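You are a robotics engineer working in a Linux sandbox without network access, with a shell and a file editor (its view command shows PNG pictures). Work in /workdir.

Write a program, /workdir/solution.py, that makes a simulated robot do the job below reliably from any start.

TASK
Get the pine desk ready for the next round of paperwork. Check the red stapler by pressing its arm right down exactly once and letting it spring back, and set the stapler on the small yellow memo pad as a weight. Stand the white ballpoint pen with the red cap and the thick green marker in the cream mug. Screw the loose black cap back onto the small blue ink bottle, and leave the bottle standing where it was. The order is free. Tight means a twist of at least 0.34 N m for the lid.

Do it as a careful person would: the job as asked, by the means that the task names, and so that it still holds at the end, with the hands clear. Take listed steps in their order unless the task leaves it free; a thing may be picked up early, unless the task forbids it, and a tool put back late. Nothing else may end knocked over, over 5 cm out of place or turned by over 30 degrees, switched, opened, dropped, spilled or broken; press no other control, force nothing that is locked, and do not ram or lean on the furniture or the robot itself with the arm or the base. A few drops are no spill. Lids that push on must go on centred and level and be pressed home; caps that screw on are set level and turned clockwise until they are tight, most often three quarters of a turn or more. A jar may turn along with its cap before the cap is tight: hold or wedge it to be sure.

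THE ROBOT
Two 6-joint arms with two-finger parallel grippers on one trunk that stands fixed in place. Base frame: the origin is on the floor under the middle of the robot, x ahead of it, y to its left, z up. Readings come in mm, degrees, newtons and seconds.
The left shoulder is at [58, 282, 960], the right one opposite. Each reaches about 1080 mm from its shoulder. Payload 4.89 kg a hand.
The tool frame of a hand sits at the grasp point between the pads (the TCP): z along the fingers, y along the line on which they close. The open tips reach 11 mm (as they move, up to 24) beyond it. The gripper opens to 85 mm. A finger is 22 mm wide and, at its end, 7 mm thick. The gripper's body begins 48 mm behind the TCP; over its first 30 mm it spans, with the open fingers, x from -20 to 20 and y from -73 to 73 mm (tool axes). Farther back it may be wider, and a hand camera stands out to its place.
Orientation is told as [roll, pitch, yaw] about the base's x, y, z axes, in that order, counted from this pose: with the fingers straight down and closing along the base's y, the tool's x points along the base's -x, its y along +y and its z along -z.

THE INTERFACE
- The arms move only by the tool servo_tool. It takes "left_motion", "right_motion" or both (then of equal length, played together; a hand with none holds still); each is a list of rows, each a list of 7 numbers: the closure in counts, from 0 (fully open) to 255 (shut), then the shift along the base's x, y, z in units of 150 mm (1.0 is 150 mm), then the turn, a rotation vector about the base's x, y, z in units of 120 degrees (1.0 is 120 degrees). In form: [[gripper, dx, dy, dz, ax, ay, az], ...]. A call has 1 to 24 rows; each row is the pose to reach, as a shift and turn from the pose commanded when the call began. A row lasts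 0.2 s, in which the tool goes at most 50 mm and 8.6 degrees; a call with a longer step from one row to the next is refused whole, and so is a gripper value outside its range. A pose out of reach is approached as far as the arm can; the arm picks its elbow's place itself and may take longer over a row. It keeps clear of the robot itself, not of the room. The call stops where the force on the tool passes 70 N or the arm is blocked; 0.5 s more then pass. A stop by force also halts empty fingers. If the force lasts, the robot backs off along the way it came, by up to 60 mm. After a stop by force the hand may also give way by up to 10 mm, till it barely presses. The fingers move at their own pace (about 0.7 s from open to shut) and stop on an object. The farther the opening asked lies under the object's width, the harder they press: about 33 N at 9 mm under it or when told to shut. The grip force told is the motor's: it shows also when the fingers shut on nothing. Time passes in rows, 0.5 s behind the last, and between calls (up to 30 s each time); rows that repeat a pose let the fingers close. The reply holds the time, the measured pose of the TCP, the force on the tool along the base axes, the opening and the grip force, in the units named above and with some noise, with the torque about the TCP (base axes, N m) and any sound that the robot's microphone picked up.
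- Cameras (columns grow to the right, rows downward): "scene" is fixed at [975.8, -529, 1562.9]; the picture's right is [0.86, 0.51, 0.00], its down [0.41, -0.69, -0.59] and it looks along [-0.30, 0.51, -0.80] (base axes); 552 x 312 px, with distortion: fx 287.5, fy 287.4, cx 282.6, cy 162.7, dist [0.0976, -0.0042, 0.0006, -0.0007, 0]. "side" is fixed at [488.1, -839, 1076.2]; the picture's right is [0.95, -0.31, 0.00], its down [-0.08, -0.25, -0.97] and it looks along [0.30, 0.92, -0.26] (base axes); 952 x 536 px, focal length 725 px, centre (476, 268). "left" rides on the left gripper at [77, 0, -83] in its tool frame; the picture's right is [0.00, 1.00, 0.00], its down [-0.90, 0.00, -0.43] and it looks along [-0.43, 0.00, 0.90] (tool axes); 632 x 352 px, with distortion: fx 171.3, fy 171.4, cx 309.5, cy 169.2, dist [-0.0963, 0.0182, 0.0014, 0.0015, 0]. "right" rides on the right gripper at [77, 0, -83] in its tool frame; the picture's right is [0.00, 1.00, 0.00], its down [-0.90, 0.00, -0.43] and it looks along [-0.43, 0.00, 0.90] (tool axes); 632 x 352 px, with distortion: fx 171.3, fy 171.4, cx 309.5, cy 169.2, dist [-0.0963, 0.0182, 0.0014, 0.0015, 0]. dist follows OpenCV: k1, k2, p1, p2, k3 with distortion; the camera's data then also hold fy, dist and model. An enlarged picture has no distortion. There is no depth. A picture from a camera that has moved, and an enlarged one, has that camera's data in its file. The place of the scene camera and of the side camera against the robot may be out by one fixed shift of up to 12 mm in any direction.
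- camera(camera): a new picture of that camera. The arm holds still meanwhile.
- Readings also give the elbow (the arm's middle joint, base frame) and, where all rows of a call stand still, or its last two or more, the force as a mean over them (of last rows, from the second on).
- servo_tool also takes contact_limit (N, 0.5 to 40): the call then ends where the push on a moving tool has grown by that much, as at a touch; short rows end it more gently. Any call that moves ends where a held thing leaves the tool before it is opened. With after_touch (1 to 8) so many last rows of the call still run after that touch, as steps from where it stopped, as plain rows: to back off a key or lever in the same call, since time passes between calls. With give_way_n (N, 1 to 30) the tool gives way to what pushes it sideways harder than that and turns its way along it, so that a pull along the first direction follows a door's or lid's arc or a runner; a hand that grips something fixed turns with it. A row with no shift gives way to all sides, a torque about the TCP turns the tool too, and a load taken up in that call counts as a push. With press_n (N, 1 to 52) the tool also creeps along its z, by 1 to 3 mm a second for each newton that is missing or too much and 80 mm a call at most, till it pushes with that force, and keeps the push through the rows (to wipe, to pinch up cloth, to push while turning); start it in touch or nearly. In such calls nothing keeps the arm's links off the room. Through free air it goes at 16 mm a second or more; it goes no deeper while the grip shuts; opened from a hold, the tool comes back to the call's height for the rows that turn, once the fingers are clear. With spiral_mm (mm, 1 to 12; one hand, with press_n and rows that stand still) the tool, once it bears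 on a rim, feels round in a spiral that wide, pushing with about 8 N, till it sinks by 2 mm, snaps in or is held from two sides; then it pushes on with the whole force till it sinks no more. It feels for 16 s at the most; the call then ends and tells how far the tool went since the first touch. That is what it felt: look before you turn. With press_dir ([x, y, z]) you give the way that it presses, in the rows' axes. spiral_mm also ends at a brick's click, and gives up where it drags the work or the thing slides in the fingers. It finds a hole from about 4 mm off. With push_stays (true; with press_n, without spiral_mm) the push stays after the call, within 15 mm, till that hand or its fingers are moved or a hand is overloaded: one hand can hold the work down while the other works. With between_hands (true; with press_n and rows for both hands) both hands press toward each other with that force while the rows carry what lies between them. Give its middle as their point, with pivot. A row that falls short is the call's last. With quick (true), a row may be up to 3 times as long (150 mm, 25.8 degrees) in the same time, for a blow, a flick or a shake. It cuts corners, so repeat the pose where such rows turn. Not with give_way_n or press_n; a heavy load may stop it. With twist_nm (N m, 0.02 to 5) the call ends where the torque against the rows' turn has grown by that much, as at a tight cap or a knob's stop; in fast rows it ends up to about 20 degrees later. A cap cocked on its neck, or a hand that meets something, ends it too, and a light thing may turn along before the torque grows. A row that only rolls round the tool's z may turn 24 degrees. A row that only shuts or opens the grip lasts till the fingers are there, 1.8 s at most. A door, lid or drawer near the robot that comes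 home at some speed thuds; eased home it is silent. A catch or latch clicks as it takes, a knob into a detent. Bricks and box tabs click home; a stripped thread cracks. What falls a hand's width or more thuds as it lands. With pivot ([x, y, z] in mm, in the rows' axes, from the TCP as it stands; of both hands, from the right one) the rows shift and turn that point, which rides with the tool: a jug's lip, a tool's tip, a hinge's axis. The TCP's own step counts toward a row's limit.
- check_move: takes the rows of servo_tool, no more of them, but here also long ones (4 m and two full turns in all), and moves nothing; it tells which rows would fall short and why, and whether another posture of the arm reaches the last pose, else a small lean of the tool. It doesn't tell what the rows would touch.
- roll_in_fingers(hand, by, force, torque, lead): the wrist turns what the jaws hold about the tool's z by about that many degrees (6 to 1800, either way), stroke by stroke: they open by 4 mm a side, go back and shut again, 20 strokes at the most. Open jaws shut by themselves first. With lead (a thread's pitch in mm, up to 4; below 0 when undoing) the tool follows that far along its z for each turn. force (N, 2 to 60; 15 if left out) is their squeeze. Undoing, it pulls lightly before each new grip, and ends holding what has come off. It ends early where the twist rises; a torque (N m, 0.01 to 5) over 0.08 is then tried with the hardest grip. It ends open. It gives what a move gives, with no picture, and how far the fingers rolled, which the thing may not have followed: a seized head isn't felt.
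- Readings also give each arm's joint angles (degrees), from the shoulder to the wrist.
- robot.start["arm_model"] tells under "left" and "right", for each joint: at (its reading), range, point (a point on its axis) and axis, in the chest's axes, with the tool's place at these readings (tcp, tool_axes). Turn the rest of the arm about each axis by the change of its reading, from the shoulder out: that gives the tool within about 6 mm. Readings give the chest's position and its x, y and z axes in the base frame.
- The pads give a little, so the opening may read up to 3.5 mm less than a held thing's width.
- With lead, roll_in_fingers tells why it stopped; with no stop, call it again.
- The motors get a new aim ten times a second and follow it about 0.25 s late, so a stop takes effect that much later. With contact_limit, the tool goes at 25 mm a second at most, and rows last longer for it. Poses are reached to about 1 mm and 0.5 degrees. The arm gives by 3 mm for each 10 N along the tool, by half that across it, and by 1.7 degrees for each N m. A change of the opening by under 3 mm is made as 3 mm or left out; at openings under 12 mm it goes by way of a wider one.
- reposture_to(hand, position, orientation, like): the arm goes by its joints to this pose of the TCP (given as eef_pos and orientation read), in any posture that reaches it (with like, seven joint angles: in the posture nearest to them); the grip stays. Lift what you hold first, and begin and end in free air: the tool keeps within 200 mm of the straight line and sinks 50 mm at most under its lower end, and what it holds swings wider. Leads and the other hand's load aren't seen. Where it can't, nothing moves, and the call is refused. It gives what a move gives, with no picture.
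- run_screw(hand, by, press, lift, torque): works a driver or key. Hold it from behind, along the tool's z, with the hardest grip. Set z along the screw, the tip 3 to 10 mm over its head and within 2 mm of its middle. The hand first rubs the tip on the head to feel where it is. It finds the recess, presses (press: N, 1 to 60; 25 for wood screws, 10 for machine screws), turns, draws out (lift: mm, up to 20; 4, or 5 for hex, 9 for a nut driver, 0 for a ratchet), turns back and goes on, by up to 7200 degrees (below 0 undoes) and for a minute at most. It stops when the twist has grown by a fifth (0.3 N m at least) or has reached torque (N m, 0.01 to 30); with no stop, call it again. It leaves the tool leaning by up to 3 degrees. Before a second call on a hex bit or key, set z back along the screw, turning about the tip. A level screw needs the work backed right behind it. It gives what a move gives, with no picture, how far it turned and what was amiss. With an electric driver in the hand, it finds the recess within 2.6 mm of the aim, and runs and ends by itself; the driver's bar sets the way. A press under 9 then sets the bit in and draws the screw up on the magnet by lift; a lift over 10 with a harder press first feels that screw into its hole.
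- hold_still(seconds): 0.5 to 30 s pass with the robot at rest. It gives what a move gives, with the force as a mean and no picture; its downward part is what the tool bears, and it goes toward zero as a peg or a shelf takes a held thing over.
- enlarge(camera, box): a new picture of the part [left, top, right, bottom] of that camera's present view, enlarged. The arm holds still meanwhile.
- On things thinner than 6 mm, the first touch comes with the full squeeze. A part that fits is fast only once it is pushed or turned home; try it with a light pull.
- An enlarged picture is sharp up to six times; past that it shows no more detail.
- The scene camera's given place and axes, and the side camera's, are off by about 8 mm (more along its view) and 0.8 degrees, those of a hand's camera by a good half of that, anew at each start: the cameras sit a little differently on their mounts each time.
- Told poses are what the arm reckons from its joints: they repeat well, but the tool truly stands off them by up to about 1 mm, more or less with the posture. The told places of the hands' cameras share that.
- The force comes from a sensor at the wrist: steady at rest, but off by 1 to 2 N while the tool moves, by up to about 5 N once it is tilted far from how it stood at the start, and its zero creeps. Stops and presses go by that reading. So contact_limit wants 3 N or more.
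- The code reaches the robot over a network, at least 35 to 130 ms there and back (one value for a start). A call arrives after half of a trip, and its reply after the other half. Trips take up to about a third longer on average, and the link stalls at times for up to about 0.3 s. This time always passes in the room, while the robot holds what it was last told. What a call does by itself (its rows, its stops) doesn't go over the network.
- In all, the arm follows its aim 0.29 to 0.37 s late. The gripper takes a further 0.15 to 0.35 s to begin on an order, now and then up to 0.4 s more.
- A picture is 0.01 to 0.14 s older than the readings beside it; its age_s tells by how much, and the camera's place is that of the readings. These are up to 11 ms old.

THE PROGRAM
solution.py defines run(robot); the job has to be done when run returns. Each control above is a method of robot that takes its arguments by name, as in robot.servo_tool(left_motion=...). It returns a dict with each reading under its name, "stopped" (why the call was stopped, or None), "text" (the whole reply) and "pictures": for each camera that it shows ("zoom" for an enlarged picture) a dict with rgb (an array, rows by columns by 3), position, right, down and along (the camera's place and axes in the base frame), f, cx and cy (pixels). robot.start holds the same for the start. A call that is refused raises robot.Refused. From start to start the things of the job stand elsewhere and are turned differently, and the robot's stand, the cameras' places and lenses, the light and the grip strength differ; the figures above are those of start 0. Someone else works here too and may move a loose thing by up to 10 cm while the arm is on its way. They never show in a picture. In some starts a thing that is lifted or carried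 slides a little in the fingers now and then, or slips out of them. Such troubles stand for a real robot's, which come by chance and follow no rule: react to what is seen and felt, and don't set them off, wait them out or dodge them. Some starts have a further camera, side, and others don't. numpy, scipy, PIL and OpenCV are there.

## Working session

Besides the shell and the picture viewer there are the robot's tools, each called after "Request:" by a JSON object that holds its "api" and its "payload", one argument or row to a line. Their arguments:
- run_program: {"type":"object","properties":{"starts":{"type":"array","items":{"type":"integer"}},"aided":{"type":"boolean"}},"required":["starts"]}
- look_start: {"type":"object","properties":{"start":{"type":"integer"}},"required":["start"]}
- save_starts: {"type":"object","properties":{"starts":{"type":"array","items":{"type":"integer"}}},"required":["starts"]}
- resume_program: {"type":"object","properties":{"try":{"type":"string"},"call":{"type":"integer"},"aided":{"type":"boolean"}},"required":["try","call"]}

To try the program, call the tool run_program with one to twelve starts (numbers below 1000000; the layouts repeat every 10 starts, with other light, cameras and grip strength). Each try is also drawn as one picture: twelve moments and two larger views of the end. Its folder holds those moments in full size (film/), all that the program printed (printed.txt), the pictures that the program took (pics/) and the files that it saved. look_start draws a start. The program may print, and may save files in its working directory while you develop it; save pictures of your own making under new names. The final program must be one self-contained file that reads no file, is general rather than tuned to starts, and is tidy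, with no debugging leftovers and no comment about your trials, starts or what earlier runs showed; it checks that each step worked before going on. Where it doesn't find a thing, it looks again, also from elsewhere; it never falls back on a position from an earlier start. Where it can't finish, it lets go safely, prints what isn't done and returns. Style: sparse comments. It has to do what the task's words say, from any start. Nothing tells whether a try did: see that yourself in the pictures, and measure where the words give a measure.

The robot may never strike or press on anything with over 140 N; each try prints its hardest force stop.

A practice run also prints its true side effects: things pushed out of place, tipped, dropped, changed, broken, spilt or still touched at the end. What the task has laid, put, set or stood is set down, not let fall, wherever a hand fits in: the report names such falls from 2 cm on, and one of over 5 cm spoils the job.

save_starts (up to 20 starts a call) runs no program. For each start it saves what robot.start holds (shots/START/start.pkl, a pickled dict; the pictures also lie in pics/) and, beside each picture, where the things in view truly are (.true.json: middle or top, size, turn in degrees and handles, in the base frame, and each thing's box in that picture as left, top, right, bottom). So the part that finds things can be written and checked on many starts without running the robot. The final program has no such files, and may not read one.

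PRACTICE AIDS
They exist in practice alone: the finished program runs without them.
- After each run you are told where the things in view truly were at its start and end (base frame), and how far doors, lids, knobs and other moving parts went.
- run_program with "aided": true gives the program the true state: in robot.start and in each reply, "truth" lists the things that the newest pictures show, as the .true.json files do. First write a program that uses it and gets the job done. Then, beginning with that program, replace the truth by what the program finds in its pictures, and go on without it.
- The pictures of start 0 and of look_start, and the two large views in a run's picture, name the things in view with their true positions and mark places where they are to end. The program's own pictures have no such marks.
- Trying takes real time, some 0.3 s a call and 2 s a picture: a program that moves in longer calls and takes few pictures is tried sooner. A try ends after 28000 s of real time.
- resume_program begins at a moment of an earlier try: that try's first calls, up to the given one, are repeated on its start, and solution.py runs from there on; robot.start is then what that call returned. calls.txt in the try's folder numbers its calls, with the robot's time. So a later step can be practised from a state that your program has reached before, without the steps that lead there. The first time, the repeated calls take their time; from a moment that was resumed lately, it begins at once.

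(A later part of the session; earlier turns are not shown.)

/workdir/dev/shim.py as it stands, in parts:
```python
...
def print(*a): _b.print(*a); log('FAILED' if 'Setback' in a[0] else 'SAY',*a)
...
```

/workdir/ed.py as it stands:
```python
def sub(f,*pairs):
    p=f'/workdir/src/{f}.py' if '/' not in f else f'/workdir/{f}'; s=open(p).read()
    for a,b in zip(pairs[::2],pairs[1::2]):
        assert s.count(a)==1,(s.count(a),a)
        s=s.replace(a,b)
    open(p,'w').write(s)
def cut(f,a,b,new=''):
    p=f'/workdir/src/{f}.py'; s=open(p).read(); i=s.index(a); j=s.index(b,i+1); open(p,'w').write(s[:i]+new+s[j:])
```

Request:
{"api": "run_program", "payload": {
  "starts": [50,51,52,53,54,55,56,57,58,59]
}}

```text
start 50: the program ran to its end; ended at 384 s after 241 calls; force stops 0; side effects: none; picture: runs/036_start50/film.png
truly, at the start (base frame, mm): stapler arm middle [843.0, -35.0, 786.0], turned to -0.0 degrees (shut 0.0, open 7.0); stapler middle [849.0, -35.0, 767.0], turned -92.0 degrees; memo pad middle [874.0, 134.0, 754.0], turned -92.0 degrees; ballpoint pen middle [736.0, -140.0, 754.0], turned 88.0 degrees; mug top [783.0, -233.0, 757.0], turned -92.0 degrees; marker middle [777.0, -373.0, 757.0], turned 96.0 degrees; ink bottle middle [748.0, 312.0, 776.0], turned -30.0 degrees; lid middle [743.0, 98.0, 755.0], turned -92.0 degrees; mug middle [782.0, -251.0, 797.0], turned -92.0 degrees; tape dispenser middle [790.0, 601.0, 781.0], turned 178.0 degrees; green phone stand back rest middle [981.0, 218.0, 800.0], turned to 27.0 degrees (shut 10.0, open 84.0); tape roll middle [791.0, 638.0, 790.0], turned -92.0 degrees; letter middle [932.0, 570.0, 803.0], turned -2.0 degrees; letter middle [932.0, 580.0, 811.0], turned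 -2.0 degrees; green phone stand middle [982.0, 218.0, 757.0], turned -92.0 degrees; letter middle [933.0, 590.0, 818.0], turned -2.0 degrees
truly, at the end (base frame, mm): stapler arm middle [874.0, 127.0, 794.0], turned to -0.0 degrees (shut 0.0, open 7.0); stapler middle [874.0, 133.0, 775.0], turned -2.0 degrees; memo pad middle [874.0, 134.0, 754.0], turned -92.0 degrees; ballpoint pen middle [770.0, -221.0, 818.0], turned 91.0 degrees; mug top [783.0, -233.0, 757.0], turned -92.0 degrees; marker middle [793.0, -226.0, 820.0], turned 87.0 degrees; ink bottle middle [749.0, 312.0, 776.0], turned -54.0 degrees; lid middle [749.0, 312.0, 801.0], turned 46.0 degrees; mug middle [782.0, -251.0, 797.0], turned -92.0 degrees; tape dispenser middle [790.0, 601.0, 781.0], turned 178.0 degrees
truly, parts that move: stapler arm turns from 0 (shut) to 7 (open) degrees: -0 at the start, -0 to 7.3 on the way, -0 at the end; green phone stand back rest turns from 10 (shut) to 84 (open) degrees: 27 at the start, 27 to 27 on the way, 27 at the end; blue phone stand back rest turns from 10 (shut) to 84 (open) degrees: 27 at the start, 27 to 27 on the way, 27 at the end; mouse left button slides from 0 (shut) to 2 (open) mm: -0 at the start, -0 to -0 on the way, -0 at the end; mouse right button slides from 0 (shut) to 2 (open) mm: -0 at the start, -0 to -0 on the way, -0 at the end; memo holder jaw turns from 0 (shut) to 25 (open) degrees: -0 at the start, -0 to -0 on the way, -0 at the end; keyboard number pad zero key slides from 0 (shut) to 3 (open) mm: -0 at the start, -0 to -0 on the way, -0 at the end; keyboard number pad three key slides from 0 (shut) to 3 (open) mm: -0 at the start, -0 to -0 on the way, -0 at the end
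The desk is ready.

start 51: the program ran to its end; ended at 407 s after 242 calls; force stops 0; side effects: none; picture: runs/036_start51/film.png
truly, at the start (base frame, mm): stapler arm middle [856.0, -113.0, 780.0], turned to -0.0 degrees (shut 0.0, open 7.0); stapler middle [862.0, -113.0, 760.0], turned -97.0 degrees; memo pad middle [902.0, 53.0, 747.0], turned -97.0 degrees; ballpoint pen middle [740.0, -209.0, 748.0], turned 83.0 degrees; mug top [779.0, -305.0, 750.0], turned -97.0 degrees; marker middle [841.0, -496.0, 751.0], turned 117.0 degrees; ink bottle middle [935.0, 262.0, 770.0], turned -4.0 degrees; mug middle [777.0, -323.0, 791.0], turned -97.0 degrees; lid middle [768.0, 29.0, 749.0], turned -97.0 degrees; blue phone stand back rest middle [962.0, -412.0, 794.0], turned to 27.0 degrees (shut 10.0, open 84.0)
truly, at the end (base frame, mm): stapler arm middle [900.0, 44.0, 788.0], turned to -0.0 degrees (shut 0.0, open 7.0); stapler middle [901.0, 50.0, 768.0], turned -7.0 degrees; memo pad middle [902.0, 53.0, 747.0], turned -97.0 degrees; ballpoint pen middle [789.0, -324.0, 815.0], turned -12.0 degrees; mug top [779.0, -305.0, 750.0], turned -97.0 degrees; marker middle [788.0, -308.0, 812.0], turned -108.0 degrees; ink bottle middle [937.0, 261.0, 770.0], turned -26.0 degrees; mug middle [777.0, -323.0, 791.0], turned -97.0 degrees
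truly, parts that move: stapler arm turns from 0 (shut) to 7 (open) degrees: -0 at the start, -0 to 7.3 on the way, -0 at the end; blue phone stand back rest turns from 10 (shut) to 84 (open) degrees: 27 at the start, 27 to 27 on the way, 27 at the end; mouse left button slides from 0 (shut) to 2 (open) mm: -0 at the start, -0 to -0 on the way, -0 at the end; mouse right button slides from 0 (shut) to 2 (open) mm: -0 at the start, -0 to -0 on the way, -0 at the end; memo holder jaw turns from 0 (shut) to 25 (open) degrees: -0 at the start, -0 to -0 on the way, -0 at the end; answering machine page key slides from 0 (shut) to 2 (open) mm: -0 at the start, -0 to -0 on the way, -0 at the end; keyboard number pad zero key slides from 0 (shut) to 3 (open) mm: -0 at the start, -0 to -0 on the way, -0 at the end; keyboard right key slides from 0 (shut) to 3 (open) mm: -0 at the start, -0 to -0 on the way, -0 at the end
The desk is ready.

start 52: the program ran to its end; ended at 390 s after 236 calls; force stops 0; side effects: none; picture: runs/036_start52/film.png
truly, at the start (base frame, mm): stapler arm middle [905.0, -22.0, 791.0], turned to -0.0 degrees (shut 0.0, open 7.0); stapler middle [911.0, -22.0, 772.0], turned -93.0 degrees; memo pad middle [941.0, 146.0, 759.0], turned -93.0 degrees; ballpoint pen middle [795.0, -125.0, 759.0], turned 87.0 degrees; mug top [840.0, -219.0, 762.0], turned -93.0 degrees; marker middle [817.0, -610.0, 762.0], turned 70.0 degrees; ink bottle middle [898.0, 385.0, 781.0], turned -133.0 degrees; lid middle [809.0, 114.0, 760.0], turned -93.0 degrees; mug middle [839.0, -236.0, 802.0], turned -93.0 degrees; tape dispenser middle [871.0, 615.0, 786.0], turned 177.0 degrees; tape roll middle [873.0, 652.0, 795.0], turned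 -93.0 degrees; green phone stand back rest middle [1051.0, 227.0, 805.0], turned to 27.0 degrees (shut 10.0, open 84.0)
truly, at the end (base frame, mm): stapler arm middle [938.0, 141.0, 799.0], turned to -0.0 degrees (shut 0.0, open 7.0); stapler middle [942.0, 146.0, 780.0], turned -33.0 degrees; memo pad middle [942.0, 146.0, 759.0], turned -93.0 degrees; ballpoint pen middle [864.0, -228.0, 829.0], turned -7.0 degrees; mug top [840.0, -218.0, 762.0], turned -95.0 degrees; marker middle [850.0, -213.0, 824.0], turned 90.0 degrees; ink bottle middle [899.0, 385.0, 781.0], turned -135.0 degrees; mug middle [839.0, -236.0, 802.0], turned -95.0 degrees; lid middle [899.0, 385.0, 806.0], turned 64.0 degrees
truly, parts that move: stapler arm turns from 0 (shut) to 7 (open) degrees: -0 at the start, -0 to 7.3 on the way, -0 at the end; green phone stand back rest turns from 10 (shut) to 84 (open) degrees: 27 at the start, 27 to 27 on the way, 27 at the end; blue phone stand back rest turns from 10 (shut) to 84 (open) degrees: 27 at the start, 27 to 27 on the way, 27 at the end; mouse left button slides from 0 (shut) to 2 (open) mm: -0 at the start, -0 to -0 on the way, -0 at the end; mouse right button slides from 0 (shut) to 2 (open) mm: -0 at the start, -0 to -0 on the way, -0 at the end; memo holder jaw turns from 0 (shut) to 25 (open) degrees: -0 at the start, -0 to -0 on the way, -0 at the end; keyboard number pad zero key slides from 0 (shut) to 3 (open) mm: -0 at the start, -0 to -0 on the way, -0 at the end; keyboard number pad three key slides from 0 (shut) to 3 (open) mm: -0 at the start, -0 to -0 on the way, -0 at the end
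The desk is ready.

start 53: the program ran to its end; ended at 390 s after 231 calls; force stops 0; side effects: none; picture: runs/036_start53/film.png
truly, at the start (base frame, mm): stapler arm middle [882.0, -78.0, 788.0], turned to -0.0 degrees (shut 0.0, open 7.0); stapler middle [888.0, -79.0, 769.0], turned -97.0 degrees; memo pad middle [928.0, 87.0, 756.0], turned -97.0 degrees; ballpoint pen middle [766.0, -175.0, 756.0], turned 83.0 degrees; mug top [806.0, -271.0, 759.0], turned -97.0 degrees; marker middle [815.0, -573.0, 759.0], turned 9.0 degrees; ink bottle middle [834.0, 265.0, 778.0], turned -176.0 degrees; lid middle [794.0, 63.0, 757.0], turned -97.0 degrees; mug middle [803.0, -289.0, 799.0], turned -97.0 degrees
truly, at the end (base frame, mm): stapler arm middle [922.0, 83.0, 796.0], turned to -0.0 degrees (shut 0.0, open 7.0); stapler middle [928.0, 85.0, 777.0], turned -67.0 degrees; memo pad middle [928.0, 87.0, 756.0], turned -97.0 degrees; ballpoint pen middle [800.0, -283.0, 819.0], turned -108.0 degrees; mug top [806.0, -271.0, 759.0], turned -97.0 degrees; marker middle [823.0, -267.0, 825.0], turned 52.0 degrees; ink bottle middle [834.0, 267.0, 778.0], turned 173.0 degrees; mug middle [803.0, -289.0, 799.0], turned -97.0 degrees; lid middle [834.0, 267.0, 803.0], turned 83.0 degrees
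truly, parts that move: stapler arm turns from 0 (shut) to 7 (open) degrees: -0 at the start, -0 to 7.3 on the way, -0 at the end; blue phone stand back rest turns from 10 (shut) to 84 (open) degrees: 27 at the start, 27 to 27 on the way, 27 at the end; mouse left button slides from 0 (shut) to 2 (open) mm: -0 at the start, -0 to -0 on the way, -0 at the end; mouse right button slides from 0 (shut) to 2 (open) mm: -0 at the start, -0 to -0 on the way, -0 at the end; memo holder jaw turns from 0 (shut) to 25 (open) degrees: -0 at the start, -0 to -0 on the way, -0 at the end; answering machine page key slides from 0 (shut) to 2 (open) mm: -0 at the start, -0 to -0 on the way, -0 at the end; keyboard number pad zero key slides from 0 (shut) to 3 (open) mm: -0 at the start, -0 to -0 on the way, -0 at the end; keyboard right key slides from 0 (shut) to 3 (open) mm: -0 at the start, -0 to -0 on the way, -0 at the end
The desk is ready.

start 54: the program ran to its end; ended at 544 s after 331 calls; force stops 0; side effects: none; picture: runs/036_start54/film.png
truly, at the start (base frame, mm): stapler arm middle [886.0, -35.0, 793.0], turned to -0.0 degrees (shut 0.0, open 7.0); stapler middle [893.0, -35.0, 773.0], turned -91.0 degrees; memo pad middle [917.0, 135.0, 760.0], turned -91.0 degrees; ballpoint pen middle [780.0, -141.0, 761.0], turned 89.0 degrees; mug top [828.0, -233.0, 763.0], turned -91.0 degrees; marker middle [744.0, -610.0, 764.0], turned -18.0 degrees; ink bottle middle [802.0, 390.0, 783.0], turned -75.0 degrees; mug middle [827.0, -251.0, 804.0], turned -91.0 degrees; lid middle [786.0, 98.0, 762.0], turned -91.0 degrees
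truly, at the end (base frame, mm): stapler arm middle [914.0, 130.0, 801.0], turned to -0.0 degrees (shut 0.0, open 7.0); stapler middle [917.0, 136.0, 781.0], turned -32.0 degrees; memo pad middle [917.0, 135.0, 760.0], turned -91.0 degrees; ballpoint pen middle [824.0, -245.0, 824.0], turned 11.0 degrees; mug top [828.0, -233.0, 763.0], turned -91.0 degrees; marker middle [845.0, -234.0, 830.0], turned -123.0 degrees; ink bottle middle [802.0, 391.0, 783.0], turned -84.0 degrees; lid middle [802.0, 391.0, 808.0], turned 51.0 degrees; mug middle [827.0, -251.0, 804.0], turned -91.0 degrees
truly, parts that move: stapler arm turns from 0 (shut) to 7 (open) degrees: -0 at the start, -0 to 7.3 on the way, -0 at the end; blue phone stand back rest turns from 10 (shut) to 84 (open) degrees: 27 at the start, 27 to 27 on the way, 27 at the end; mouse right button slides from 0 (shut) to 2 (open) mm: -0 at the start, -0 to -0 on the way, -0 at the end; memo holder jaw turns from 0 (shut) to 25 (open) degrees: -0 at the start, -0 to -0 on the way, -0 at the end; keyboard number pad zero key slides from 0 (shut) to 3 (open) mm: -0 at the start, -0 to -0 on the way, -0 at the end; keyboard number pad three key slides from 0 (shut) to 3 (open) mm: -0 at the start, -0 to -0 on the way, -0 at the end; keyboard number pad two key slides from 0 (shut) to 3 (open) mm: -0 at the start, -0 to -0 on the way, -0 at the end; keyboard right key slides from 0 (shut) to 3 (open) mm: -0 at the start, -0 to -0 on the way, -0 at the end
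Setback: the marker is no longer under the hand
Setback: the right arm was stopped: stopped in row 4 (right hand): the held thing left the tool; the commanded pose is now the measured one
Setback: the right arm was stopped: stopped in row 6 (right hand): the held thing left the tool; the commanded pose is now the measured one
The desk is ready.

start 55: the program ran to its end; ended at 374 s after 229 calls; force stops 0; side effects: none; picture: runs/036_start55/film.png
truly, at the start (base frame, mm): stapler arm middle [848.0, 123.0, 793.0], turned to -0.0 degrees (shut 0.0, open 7.0); stapler middle [854.0, 123.0, 773.0], turned -85.0 degrees; memo pad middle [859.0, 294.0, 760.0], turned -85.0 degrees; ballpoint pen middle [754.0, 5.0, 761.0], turned 95.0 degrees; mug top [812.0, -81.0, 763.0], turned -85.0 degrees; marker middle [940.0, -311.0, 764.0], turned 173.0 degrees; ink bottle middle [723.0, 398.0, 783.0], turned -110.0 degrees; mug middle [813.0, -99.0, 804.0], turned -85.0 degrees; lid middle [733.0, 243.0, 762.0], turned -85.0 degrees; green phone stand back rest middle [955.0, 390.0, 807.0], turned to 27.0 degrees (shut 10.0, open 84.0); blue phone stand back rest middle [1013.0, -149.0, 807.0], turned to 27.0 degrees (shut 10.0, open 84.0); green phone stand middle [956.0, 390.0, 763.0], turned -85.0 degrees
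truly, at the end (base frame, mm): stapler arm middle [859.0, 289.0, 801.0], turned to -0.0 degrees (shut 0.0, open 7.0); stapler middle [859.0, 295.0, 781.0], turned 5.0 degrees; memo pad middle [859.0, 294.0, 760.0], turned -85.0 degrees; ballpoint pen middle [823.0, -94.0, 825.0], turned -1.0 degrees; mug top [812.0, -81.0, 763.0], turned -85.0 degrees; marker middle [822.0, -81.0, 825.0], turned -86.0 degrees; ink bottle middle [729.0, 398.0, 783.0], turned -111.0 degrees; lid middle [729.0, 398.0, 808.0], turned 74.0 degrees
truly, parts that move: stapler arm turns from 0 (shut) to 7 (open) degrees: -0 at the start, -0 to 7.3 on the way, -0 at the end; green phone stand back rest turns from 10 (shut) to 84 (open) degrees: 27 at the start, 27 to 27 on the way, 27 at the end; blue phone stand back rest turns from 10 (shut) to 84 (open) degrees: 27 at the start, 27 to 27 on the way, 27 at the end; pine desk right first drawer slides from 0 (shut) to 400 (open) mm: 0 at the start, 0 to 0 on the way, 0 at the end; mouse right button slides from 0 (shut) to 2 (open) mm: -0 at the start, -0 to -0 on the way, -0 at the end; mouse left button slides from 0 (shut) to 2 (open) mm: -0 at the start, -0 to -0 on the way, -0 at the end; memo holder jaw turns from 0 (shut) to 25 (open) degrees: -0 at the start, -0 to -0 on the way, -0 at the end; keyboard number pad zero key slides from 0 (shut) to 3 (open) mm: -0 at the start, -0 to -0 on the way, -0 at the end
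The desk is ready.

start 56: the program ran to its end; ended at 444 s after 261 calls; force stops 0; side effects: none; picture: runs/036_start56/film.png
truly, at the start (base frame, mm): stapler arm middle [907.0, -30.0, 785.0], turned to -0.0 degrees (shut 0.0, open 7.0); stapler middle [913.0, -30.0, 766.0], turned -94.0 degrees; memo pad middle [946.0, 138.0, 753.0], turned -94.0 degrees; ballpoint pen middle [795.0, -130.0, 753.0], turned 86.0 degrees; mug top [837.0, -225.0, 756.0], turned -94.0 degrees; marker middle [885.0, -394.0, 756.0], turned -126.0 degrees; ink bottle middle [946.0, 352.0, 775.0], turned -72.0 degrees; mug middle [836.0, -243.0, 796.0], turned -94.0 degrees; lid middle [813.0, 108.0, 754.0], turned -94.0 degrees
truly, at the end (base frame, mm): stapler arm middle [939.0, 136.0, 793.0], turned to -0.0 degrees (shut 0.0, open 7.0); stapler middle [945.0, 138.0, 774.0], turned -65.0 degrees; memo pad middle [946.0, 138.0, 753.0], turned -94.0 degrees; ballpoint pen middle [826.0, -214.0, 817.0], turned 97.0 degrees; mug top [837.0, -225.0, 756.0], turned -94.0 degrees; marker middle [849.0, -220.0, 818.0], turned 80.0 degrees; ink bottle middle [945.0, 352.0, 775.0], turned -85.0 degrees; mug middle [836.0, -243.0, 796.0], turned -94.0 degrees
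truly, parts that move: stapler arm turns from 0 (shut) to 7 (open) degrees: -0 at the start, -0 to 7.3 on the way, -0 at the end; blue phone stand back rest turns from 10 (shut) to 84 (open) degrees: 27 at the start, 27 to 27 on the way, 27 at the end; mouse left button slides from 0 (shut) to 2 (open) mm: -0 at the start, -0 to -0 on the way, -0 at the end; mouse right button slides from 0 (shut) to 2 (open) mm: -0 at the start, -0 to -0 on the way, -0 at the end; memo holder jaw turns from 0 (shut) to 25 (open) degrees: -0 at the start, -0 to -0 on the way, -0 at the end; keyboard number pad zero key slides from 0 (shut) to 3 (open) mm: -0 at the start, -0 to -0 on the way, -0 at the end; keyboard number pad three key slides from 0 (shut) to 3 (open) mm: -0 at the start, -0 to -0 on the way, -0 at the end; keyboard number pad two key slides from 0 (shut) to 3 (open) mm: -0 at the start, -0 to -0 on the way, -0 at the end
Setback: the stapler is no longer under the hand
The desk is ready.

start 57: the program ran to its end; ended at 506 s after 302 calls; force stops 0; side effects: none; picture: runs/036_start57/film.png
truly, at the start (base frame, mm): stapler arm middle [848.0, -38.0, 780.0], turned to -0.0 degrees (shut 0.0, open 7.0); stapler middle [854.0, -38.0, 761.0], turned -92.0 degrees; memo pad middle [881.0, 131.0, 748.0], turned -92.0 degrees; ballpoint pen middle [740.0, -143.0, 748.0], turned 88.0 degrees; mug top [786.0, -236.0, 751.0], turned -92.0 degrees; marker middle [750.0, -603.0, 751.0], turned -40.0 degrees; ink bottle middle [749.0, 379.0, 770.0], turned 104.0 degrees; mug middle [785.0, -254.0, 791.0], turned -92.0 degrees; lid middle [749.0, 96.0, 749.0], turned -92.0 degrees; blue phone stand back rest middle [977.0, -328.0, 794.0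], turned to 27.0 degrees (shut 10.0, open 84.0)
truly, at the end (base frame, mm): stapler arm middle [882.0, 140.0, 788.0], turned to -0.0 degrees (shut 0.0, open 7.0); stapler middle [881.0, 134.0, 769.0], turned 178.0 degrees; memo pad middle [881.0, 131.0, 748.0], turned -92.0 degrees; ballpoint pen middle [797.0, -248.0, 812.0], turned 11.0 degrees; mug top [786.0, -236.0, 751.0], turned -92.0 degrees; marker middle [796.0, -232.0, 813.0], turned -90.0 degrees; ink bottle middle [751.0, 377.0, 770.0], turned 102.0 degrees; lid middle [751.0, 377.0, 795.0], turned 67.0 degrees; mug middle [785.0, -254.0, 791.0], turned -92.0 degrees
truly, parts that move: stapler arm turns from 0 (shut) to 7 (open) degrees: -0 at the start, -0 to 7.3 on the way, -0 at the end; blue phone stand back rest turns from 10 (shut) to 84 (open) degrees: 27 at the start, 27 to 27 on the way, 27 at the end; mouse left button slides from 0 (shut) to 2 (open) mm: -0 at the start, -0 to -0 on the way, -0 at the end; mouse right button slides from 0 (shut) to 2 (open) mm: -0 at the start, -0 to -0 on the way, -0 at the end; memo holder jaw turns from 0 (shut) to 25 (open) degrees: -0 at the start, -0 to -0 on the way, -0 at the end; keyboard number pad zero key slides from 0 (shut) to 3 (open) mm: -0 at the start, -0 to -0 on the way, -0 at the end; keyboard number pad three key slides from 0 (shut) to 3 (open) mm: -0 at the start, -0 to -0 on the way, -0 at the end; keyboard number pad two key slides from 0 (shut) to 3 (open) mm: -0 at the start, -0 to -0 on the way, -0 at the end
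Setback: the stapler is no longer under the hand
Setback: the pad is no longer under the hand
The desk is ready.

start 58: the program ran to its end; ended at 407 s after 261 calls; force stops 0; side effects: none; picture: runs/036_start58/film.png
truly, at the start (base frame, mm): stapler arm middle [887.0, 21.0, 780.0], turned to -0.0 degrees (shut 0.0, open 7.0); stapler middle [893.0, 22.0, 760.0], turned -89.0 degrees; memo pad middle [910.0, 192.0, 747.0], turned -89.0 degrees; ballpoint pen middle [784.0, -89.0, 748.0], turned 91.0 degrees; mug top [836.0, -179.0, 750.0], turned -89.0 degrees; marker middle [812.0, -407.0, 750.0], turned 77.0 degrees; ink bottle middle [880.0, 288.0, 770.0], turned -51.0 degrees; lid middle [781.0, 150.0, 749.0], turned -89.0 degrees; mug middle [836.0, -197.0, 791.0], turned -89.0 degrees
truly, at the end (base frame, mm): stapler arm middle [906.0, 189.0, 788.0], turned to -0.0 degrees (shut 0.0, open 7.0); stapler middle [911.0, 192.0, 768.0], turned -59.0 degrees; memo pad middle [911.0, 192.0, 747.0], turned -89.0 degrees; ballpoint pen middle [844.0, -170.0, 811.0], turned 47.0 degrees; mug top [836.0, -179.0, 750.0], turned -89.0 degrees; marker middle [852.0, -181.0, 816.0], turned 92.0 degrees; ink bottle middle [879.0, 292.0, 770.0], turned -53.0 degrees; lid middle [879.0, 292.0, 794.0], turned 40.0 degrees; mug middle [836.0, -197.0, 791.0], turned -89.0 degrees
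truly, parts that move: stapler arm turns from 0 (shut) to 7 (open) degrees: -0 at the start, -0 to 7.3 on the way, -0 at the end; blue phone stand back rest turns from 10 (shut) to 84 (open) degrees: 27 at the start, 27 to 27 on the way, 27 at the end; mouse left button slides from 0 (shut) to 2 (open) mm: -0 at the start, -0 to -0 on the way, -0 at the end; memo holder jaw turns from 0 (shut) to 25 (open) degrees: -0 at the start, -0 to -0 on the way, -0 at the end; pine desk right first drawer slides from 0 (shut) to 400 (open) mm: 0 at the start, 0 to 0 on the way, 0 at the end; keyboard number pad zero key slides from 0 (shut) to 3 (open) mm: -0 at the start, -0 to -0 on the way, -0 at the end; keyboard number pad three key slides from 0 (shut) to 3 (open) mm: -0 at the start, -0 to -0 on the way, -0 at the end; keyboard number pad two key slides from 0 (shut) to 3 (open) mm: -0 at the start, -0 to -0 on the way, -0 at the end
Setback: the pen is no longer under the hand
The desk is ready.

start 59: the program ran to its end; ended at 372 s after 227 calls; force stops 0; side effects: none; picture: runs/036_start59/film.png
truly, at the start (base frame, mm): stapler arm middle [871.0, 24.0, 777.0], turned to -0.0 degrees (shut 0.0, open 7.0); stapler middle [877.0, 24.0, 758.0], turned -93.0 degrees; memo pad middle [906.0, 193.0, 745.0], turned -93.0 degrees; ballpoint pen middle [762.0, -79.0, 745.0], turned 87.0 degrees; mug top [808.0, -173.0, 748.0], turned -93.0 degrees; marker middle [743.0, -536.0, 748.0], turned 71.0 degrees; ink bottle middle [887.0, 413.0, 767.0], turned -44.0 degrees; lid middle [774.0, 159.0, 746.0], turned -93.0 degrees; mug middle [807.0, -191.0, 788.0], turned -93.0 degrees; green phone stand back rest middle [1015.0, 275.0, 791.0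], turned to 27.0 degrees (shut 10.0, open 84.0); green phone stand middle [1015.0, 275.0, 748.0], turned -93.0 degrees
truly, at the end (base frame, mm): stapler arm middle [902.0, 186.0, 785.0], turned to -0.0 degrees (shut 0.0, open 7.0); stapler middle [905.0, 191.0, 766.0], turned -33.0 degrees; memo pad middle [906.0, 193.0, 745.0], turned -93.0 degrees; ballpoint pen middle [802.0, -184.0, 808.0], turned -114.0 degrees; mug top [808.0, -173.0, 748.0], turned -93.0 degrees; marker middle [825.0, -174.0, 814.0], turned 53.0 degrees; ink bottle middle [886.0, 412.0, 767.0], turned -45.0 degrees; mug middle [807.0, -191.0, 788.0], turned -93.0 degrees; lid middle [886.0, 412.0, 792.0], turned 61.0 degrees
truly, parts that move: stapler arm turns from 0 (shut) to 7 (open) degrees: -0 at the start, -0 to 7.3 on the way, -0 at the end; green phone stand back rest turns from 10 (shut) to 84 (open) degrees: 27 at the start, 27 to 27 on the way, 27 at the end; mouse left button slides from 0 (shut) to 2 (open) mm: -0 at the start, -0 to -0 on the way, -0 at the end; mouse right button slides from 0 (shut) to 2 (open) mm: -0 at the start, -0 to -0 on the way, -0 at the end; memo holder jaw turns from 0 (shut) to 25 (open) degrees: -0 at the start, -0 to -0 on the way, -0 at the end; blue phone stand back rest turns from 10 (shut) to 84 (open) degrees: 27 at the start, 27 to 27 on the way, 27 at the end; keyboard number pad three key slides from 0 (shut) to 3 (open) mm: -0 at the start, -0 to -0 on the way, -0 at the end; keyboard number pad zero key slides from 0 (shut) to 3 (open) mm: -0 at the start, -0 to -0 on the way, -0 at the end
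The desk is ready.
```

```bash
cd /workdir; cp solution.py final.py; ls runs/036_start51/pics | tail -14; for s in 0 1 2 3 4 5 6 7 8 9; do echo -n "5$s:"; grep hold_still runs/036_start5$s/calls.txt | tail -1 | cut -d' ' -f1; done | xargs; python3 - <<'E'
import glob,cv2,numpy as np
rows=[]
for s in range(50,60):
    f=sorted(glob.glob(f'/workdir/runs/036_start{s}/pics/*zoom*.png'))
    rows.append(np.hstack([cv2.resize(cv2.imread(f[i]),(240,150),interpolation=cv2.INTER_AREA) for i in (-6,-5,-1)]))
cv2.imwrite('/workdir/v/b.png',np.hstack([np.vstack(rows[:5]),np.vstack(rows[5:])]))
E
cat > solution.py <<'E'
import numpy as np
def run(robot):
    c=np.array([t for t in robot.camera(camera='right')['truth'] if t['name']=='ink bottle'][0]['centre'])
    def tw():
        v=[]
        for _ in range(8):
            r=robot.hold_still(seconds=1.0)
            v.append(-r['right_moment'][2]-np.cross(np.array(r['right_eef_pos'])-c,r['right_contact_force'])[2]/1000)
        return np.mean(v)
    a=tw(); robot.servo_tool(left_motion=[[123,0,0,0,0,0,0]]); print('twist held',round(a-tw(),2))
E
```

```text
260_zoom.json
260_zoom.png
263_zoom.json
263_zoom.png
265_zoom.json
265_zoom.png
268_zoom.json
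268_zoom.png
270_zoom.json
270_zoom.png
272_zoom.json
272_zoom.png
275_zoom.json
275_zoom.png
50:112 51:124 52:114 53:114 54:114 55:114 56:116 57:117 58:116 59:112
```

View /workdir/v/b.png

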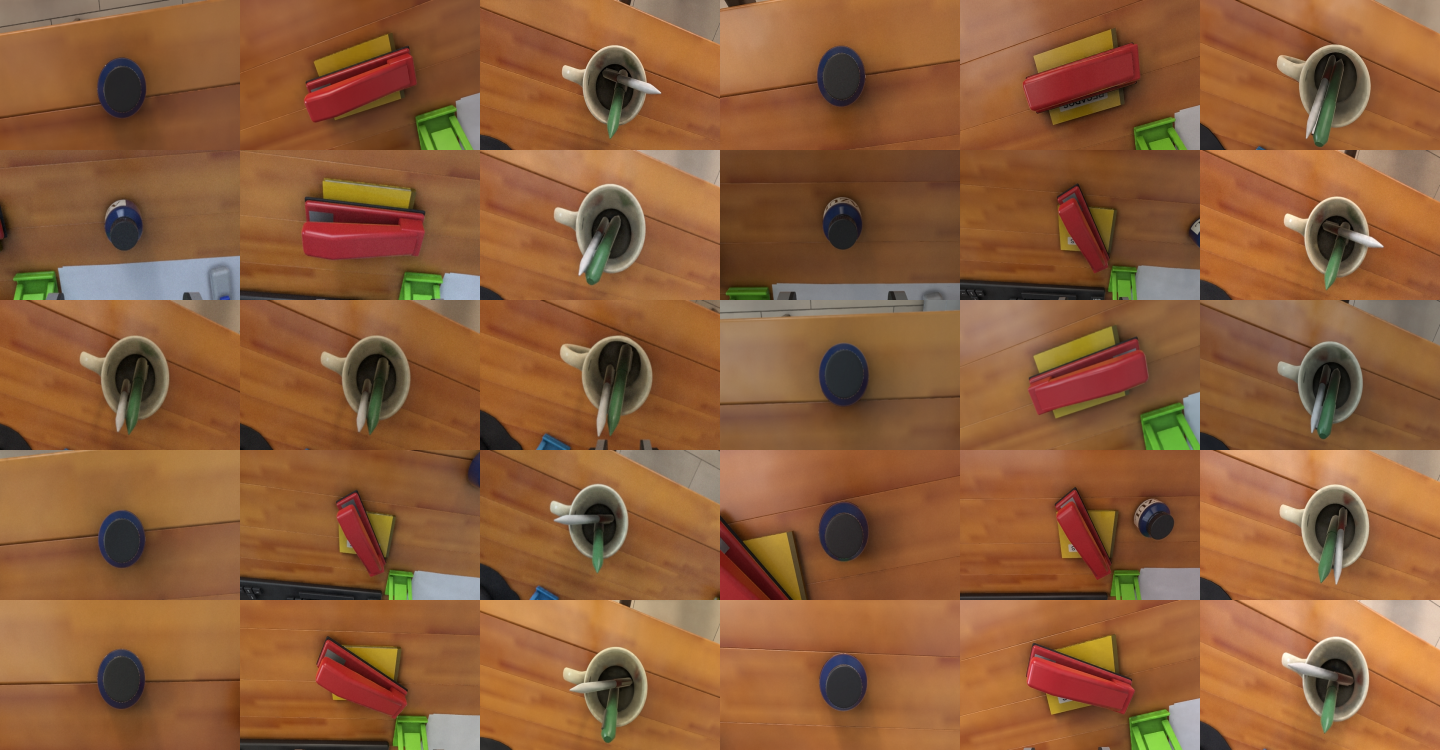

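Request:
{"api": "resume_program", "payload": {
  "try": "036_start51",
  "call": 124,
  "aided": true
}}

```text
start 51: the program ran to its end; ended at 235 s after 18 calls; force stops 0; side effects: ink bottle n1 was pushed out of place; ink bottle n1 is still touched; picture: runs/037_start51/film.png
truly, at the start (base frame, mm): stapler arm middle [856.0, -113.0, 780.0], turned to -0.0 degrees (shut 0.0, open 7.0); stapler middle [862.0, -113.0, 760.0], turned -97.0 degrees; memo pad middle [902.0, 53.0, 747.0], turned -97.0 degrees; ballpoint pen middle [740.0, -209.0, 748.0], turned 83.0 degrees; mug top [779.0, -305.0, 750.0], turned -97.0 degrees; marker middle [841.0, -496.0, 751.0], turned 117.0 degrees; ink bottle middle [935.0, 262.0, 770.0], turned -4.0 degrees; mug middle [777.0, -323.0, 791.0], turned -97.0 degrees; lid middle [768.0, 29.0, 749.0], turned -97.0 degrees; blue phone stand back rest middle [962.0, -412.0, 794.0], turned to 27.0 degrees (shut 10.0, open 84.0)
truly, at the end (base frame, mm): stapler arm middle [856.0, -113.0, 780.0], turned to -0.0 degrees (shut 0.0, open 7.0); stapler middle [862.0, -113.0, 760.0], turned -97.0 degrees; memo pad middle [902.0, 53.0, 747.0], turned -97.0 degrees; ballpoint pen middle [740.0, -209.0, 748.0], turned 83.0 degrees; mug top [779.0, -305.0, 750.0], turned -97.0 degrees; marker middle [841.0, -496.0, 751.0], turned 117.0 degrees; ink bottle middle [795.0, 126.0, 770.0], turned -86.0 degrees; lid middle [795.0, 126.0, 795.0], turned 11.0 degrees; green phone stand back rest middle [1016.0, 127.0, 794.0], turned to 27.0 degrees (shut 10.0, open 84.0); green phone stand middle [1016.0, 127.0, 750.0], turned -97.0 degrees; keyboard control key middle [1053.0, 67.0, 763.0], slid to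 -0.0 (shut 0.0, open 3.0); keyboard shift key middle [1073.0, 62.0, 763.0], slid to -0.0 (shut 0.0, open 3.0); keyboard z key middle [1069.0, 31.0, 763.0], slid to -0.0 (shut 0.0, open 3.0); keyboard x key middle [1067.0, 12.0, 763.0], slid to -0.0 (shut 0.0, open 3.0); keyboard space key middle [1039.0, -47.0, 763.0], slid to -0.0 (shut 0.0, open 3.0); keyboard c key middle [1065.0, -7.0, 763.0], slid to -0.0 (shut 0.0, open 3.0)
truly, parts that move: stapler arm turns from 0 (shut) to 7 (open) degrees: -0 at the start, -0 to -0 on the way, -0 at the end; blue phone stand back rest turns from 10 (shut) to 84 (open) degrees: 27 at the start, 27 to 27 on the way, 27 at the end; mouse left button slides from 0 (shut) to 2 (open) mm: -0 at the start, -0 to -0 on the way, -0 at the end; mouse right button slides from 0 (shut) to 2 (open) mm: -0 at the start, -0 to -0 on the way, -0 at the end; memo holder jaw turns from 0 (shut) to 25 (open) degrees: -0 at the start, -0 to -0 on the way, -0 at the end; answering machine page key slides from 0 (shut) to 2 (open) mm: -0 at the start, -0 to -0 on the way, -0 at the end; keyboard number pad zero key slides from 0 (shut) to 3 (open) mm: -0 at the start, -0 to -0 on the way, -0 at the end; keyboard right key slides from 0 (shut) to 3 (open) mm: -0 at the start, -0 to -0 on the way, -0 at the end
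twist held 0.61
```

Request:
{"api": "resume_program", "payload": {
  "try": "036_start53",
  "call": 114,
  "aided": true
}}

```text
start 53: the program ran to its end; ended at 224 s after 18 calls; force stops 0; side effects: ink bottle n1 is still touched; picture: runs/038_start53/film.png
truly, at the start (base frame, mm): stapler arm middle [882.0, -78.0, 788.0], turned to -0.0 degrees (shut 0.0, open 7.0); stapler middle [888.0, -79.0, 769.0], turned -97.0 degrees; memo pad middle [928.0, 87.0, 756.0], turned -97.0 degrees; ballpoint pen middle [766.0, -175.0, 756.0], turned 83.0 degrees; mug top [806.0, -271.0, 759.0], turned -97.0 degrees; marker middle [815.0, -573.0, 759.0], turned 9.0 degrees; ink bottle middle [834.0, 265.0, 778.0], turned -176.0 degrees; lid middle [794.0, 63.0, 757.0], turned -97.0 degrees; mug middle [803.0, -289.0, 799.0], turned -97.0 degrees
truly, at the end (base frame, mm): stapler arm middle [882.0, -78.0, 788.0], turned to -0.0 degrees (shut 0.0, open 7.0); stapler middle [888.0, -79.0, 769.0], turned -97.0 degrees; memo pad middle [928.0, 87.0, 756.0], turned -97.0 degrees; ballpoint pen middle [766.0, -175.0, 756.0], turned 83.0 degrees; mug top [806.0, -271.0, 759.0], turned -97.0 degrees; marker middle [815.0, -573.0, 759.0], turned 9.0 degrees; ink bottle middle [838.0, 254.0, 778.0], turned 173.0 degrees; lid middle [838.0, 253.0, 803.0], turned 83.0 degrees; green phone stand middle [1043.0, 161.0, 759.0], turned -97.0 degrees; green phone stand back rest middle [1042.0, 162.0, 802.0], turned to 27.0 degrees (shut 10.0, open 84.0); pine desk left first drawer middle [996.0, 412.0, 626.0], slid to 0.0 (shut 0.0, open 400.0); keyboard control key middle [1079.0, 102.0, 772.0], slid to -0.0 (shut 0.0, open 3.0); keyboard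 shift key middle [1099.0, 96.0, 772.0], slid to -0.0 (shut 0.0, open 3.0); tape dispenser middle [885.0, 560.0, 783.0], turned 173.0 degrees; blank sheet middle [1130.0, 332.0, 752.0], its own corners [[1009.0, 197.0, 752.0], [1217.0, 173.0, 752.0], [1252.0, 468.0, 752.0], [1043.0, 492.0, 752.0]], 100% lying open; blank sheet middle [1133.0, 336.0, 752.0], its own corners [[1008.0, 204.0, 752.0], [1215.0, 174.0, 752.0], [1258.0, 468.0, 752.0], [1050.0, 498.0, 752.0]], 100% lying open
truly, parts that move: stapler arm turns from 0 (shut) to 7 (open) degrees: -0 at the start, -0 to -0 on the way, -0 at the end; blue phone stand back rest turns from 10 (shut) to 84 (open) degrees: 27 at the start, 27 to 27 on the way, 27 at the end; mouse left button slides from 0 (shut) to 2 (open) mm: -0 at the start, -0 to -0 on the way, -0 at the end; mouse right button slides from 0 (shut) to 2 (open) mm: -0 at the start, -0 to -0 on the way, -0 at the end; memo holder jaw turns from 0 (shut) to 25 (open) degrees: -0 at the start, -0 to -0 on the way, -0 at the end; answering machine page key slides from 0 (shut) to 2 (open) mm: -0 at the start, -0 to -0 on the way, -0 at the end; keyboard number pad zero key slides from 0 (shut) to 3 (open) mm: -0 at the start, -0 to -0 on the way, -0 at the end; keyboard right key slides from 0 (shut) to 3 (open) mm: -0 at the start, -0 to -0 on the way, -0 at the end
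twist held 0.44
```

Request:
{"api": "resume_program", "payload": {
  "try": "036_start56",
  "call": 116,
  "aided": true
}}

```text
start 56: the program ran to its end; ended at 232 s after 18 calls; force stops 0; side effects: ink bottle n1 was pushed out of place; ink bottle n1 is still touched; picture: runs/039_start56/film.png
truly, at the start (base frame, mm): stapler arm middle [907.0, -30.0, 785.0], turned to -0.0 degrees (shut 0.0, open 7.0); stapler middle [913.0, -30.0, 766.0], turned -94.0 degrees; memo pad middle [946.0, 138.0, 753.0], turned -94.0 degrees; ballpoint pen middle [795.0, -130.0, 753.0], turned 86.0 degrees; mug top [837.0, -225.0, 756.0], turned -94.0 degrees; marker middle [885.0, -394.0, 756.0], turned -126.0 degrees; ink bottle middle [946.0, 352.0, 775.0], turned -72.0 degrees; mug middle [836.0, -243.0, 796.0], turned -94.0 degrees; lid middle [813.0, 108.0, 754.0], turned -94.0 degrees
truly, at the end (base frame, mm): stapler arm middle [907.0, -30.0, 785.0], turned to -0.0 degrees (shut 0.0, open 7.0); stapler middle [913.0, -30.0, 766.0], turned -94.0 degrees; memo pad middle [946.0, 138.0, 753.0], turned -94.0 degrees; ballpoint pen middle [795.0, -130.0, 753.0], turned 86.0 degrees; mug top [837.0, -225.0, 756.0], turned -94.0 degrees; marker middle [885.0, -394.0, 756.0], turned -126.0 degrees; ink bottle middle [816.0, 273.0, 776.0], turned -85.0 degrees; lid middle [815.0, 273.0, 800.0], turned 53.0 degrees; green phone stand middle [1057.0, 216.0, 756.0], turned -94.0 degrees; green phone stand back rest middle [1057.0, 216.0, 799.0], turned to 27.0 degrees (shut 10.0, open 84.0); keyboard control key middle [1096.0, 158.0, 769.0], slid to -0.0 (shut 0.0, open 3.0); pine desk left first drawer middle [1001.0, 464.0, 623.0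], slid to 0.0 (shut 0.0, open 400.0); keyboard shift key middle [1117.0, 153.0, 769.0], slid to -0.0 (shut 0.0, open 3.0); keyboard z key middle [1114.0, 122.0, 769.0], slid to -0.0 (shut 0.0, open 3.0); tape dispenser middle [884.0, 608.0, 780.0], turned 176.0 degrees; keyboard x key middle [1113.0, 104.0, 769.0], slid to -0.0 (shut 0.0, open 3.0)
truly, parts that move: stapler arm turns from 0 (shut) to 7 (open) degrees: -0 at the start, -0 to -0 on the way, -0 at the end; blue phone stand back rest turns from 10 (shut) to 84 (open) degrees: 27 at the start, 27 to 27 on the way, 27 at the end; mouse left button slides from 0 (shut) to 2 (open) mm: -0 at the start, -0 to -0 on the way, -0 at the end; mouse right button slides from 0 (shut) to 2 (open) mm: -0 at the start, -0 to -0 on the way, -0 at the end; memo holder jaw turns from 0 (shut) to 25 (open) degrees: -0 at the start, -0 to -0 on the way, -0 at the end; keyboard number pad zero key slides from 0 (shut) to 3 (open) mm: -0 at the start, -0 to -0 on the way, -0 at the end; keyboard number pad three key slides from 0 (shut) to 3 (open) mm: -0 at the start, -0 to -0 on the way, -0 at the end; keyboard number pad two key slides from 0 (shut) to 3 (open) mm: -0 at the start, -0 to -0 on the way, -0 at the end
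twist held 0.43
```

Request:
{"api": "resume_program", "payload": {
  "try": "036_start57",
  "call": 117,
  "aided": true
}}

```text
start 57: the program ran to its end; ended at 229 s after 18 calls; force stops 0; side effects: ink bottle n1 was pushed out of place; ink bottle n1 is still touched; picture: runs/040_start57/film.png
truly, at the start (base frame, mm): stapler arm middle [848.0, -38.0, 780.0], turned to -0.0 degrees (shut 0.0, open 7.0); stapler middle [854.0, -38.0, 761.0], turned -92.0 degrees; memo pad middle [881.0, 131.0, 748.0], turned -92.0 degrees; ballpoint pen middle [740.0, -143.0, 748.0], turned 88.0 degrees; mug top [786.0, -236.0, 751.0], turned -92.0 degrees; marker middle [750.0, -603.0, 751.0], turned -40.0 degrees; ink bottle middle [749.0, 379.0, 770.0], turned 104.0 degrees; mug middle [785.0, -254.0, 791.0], turned -92.0 degrees; lid middle [749.0, 96.0, 749.0], turned -92.0 degrees; blue phone stand back rest middle [977.0, -328.0, 794.0], turned to 27.0 degrees (shut 10.0, open 84.0)
truly, at the end (base frame, mm): stapler arm middle [848.0, -38.0, 780.0], turned to -0.0 degrees (shut 0.0, open 7.0); stapler middle [854.0, -38.0, 761.0], turned -92.0 degrees; memo pad middle [881.0, 131.0, 748.0], turned -92.0 degrees; ballpoint pen middle [740.0, -143.0, 748.0], turned 88.0 degrees; mug top [786.0, -236.0, 751.0], turned -92.0 degrees; marker middle [750.0, -603.0, 751.0], turned -40.0 degrees; ink bottle middle [814.0, 209.0, 770.0], turned 101.0 degrees; lid middle [814.0, 209.0, 795.0], turned 66.0 degrees; green phone stand middle [989.0, 213.0, 751.0], turned -92.0 degrees; green phone stand back rest middle [989.0, 213.0, 794.0], turned to 27.0 degrees (shut 10.0, open 84.0); keyboard control key middle [1030.0, 157.0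, 764.0], slid to -0.0 (shut 0.0, open 3.0); keyboard shift key middle [1051.0, 153.0, 764.0], slid to -0.0 (shut 0.0, open 3.0); keyboard z key middle [1050.0, 122.0, 764.0], slid to -0.0 (shut 0.0, open 3.0); keyboard x key middle [1049.0, 103.0, 764.0], slid to -0.0 (shut 0.0, open 3.0); keyboard c key middle [1048.0, 84.0, 764.0], slid to -0.0 (shut 0.0, open 3.0); keyboard space key middle [1025.0, 42.0, 764.0], slid to -0.0 (shut 0.0, open 3.0)
truly, parts that move: stapler arm turns from 0 (shut) to 7 (open) degrees: -0 at the start, -0 to -0 on the way, -0 at the end; blue phone stand back rest turns from 10 (shut) to 84 (open) degrees: 27 at the start, 27 to 27 on the way, 27 at the end; mouse left button slides from 0 (shut) to 2 (open) mm: -0 at the start, -0 to -0 on the way, -0 at the end; mouse right button slides from 0 (shut) to 2 (open) mm: -0 at the start, -0 to -0 on the way, -0 at the end; memo holder jaw turns from 0 (shut) to 25 (open) degrees: -0 at the start, -0 to -0 on the way, -0 at the end; keyboard number pad zero key slides from 0 (shut) to 3 (open) mm: -0 at the start, -0 to -0 on the way, -0 at the end; keyboard number pad three key slides from 0 (shut) to 3 (open) mm: -0 at the start, -0 to -0 on the way, -0 at the end; keyboard number pad two key slides from 0 (shut) to 3 (open) mm: -0 at the start, -0 to -0 on the way, -0 at the end
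twist held 0.49
```

```bash
cd /workdir && python3 - <<'E'
from ed import sub
sub('6_job','0.18, 0.38, 0.52','0.18, 0.38, 0.56')
E
cat src/*.py > solution.py && python3 -m py_compile solution.py && diff final.py solution.py; cp solution.py final.py; grep -nE 'open\(|pickle|truth|log\(' solution.py; grep -n '#' solution.py
```

```text
956c956
< SNUG, TIGHT_ENOUGH, TIGHT = 0.18, 0.38, 0.52
---
> SNUG, TIGHT_ENOUGH, TIGHT = 0.18, 0.38, 0.56
286:        warmth = np.log(np.maximum(self.rgb @ np.float32([0.5, 0.5, -1]), 5))
549:        return view.flatten(np.log(view.rgb + 8), line + offset * sides)
364:# parts: convex pieces with their colours (None: any). A thing is noticed by a patch of its colour that is at least
365:# core in radius and lies about its anchor; it is tried in so many turns and has to score at least least.
661:# Should they slide in the fingers, the stapler still clears the pad, and the bottle comes to stand between them.
664:# grip: the tool's pose in the frame of the thing, which was taken up at origin
1058:        reached = dab(5 * pose.R[:, 1])  # well off centre, to feel the rim's height
1122:            if twist >= TIGHT or firm_steps == 5:  # a weak grip slips before the twist gets any higher
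1277:        for _ in range(2):  # the second round sees to it that everything still holds
```

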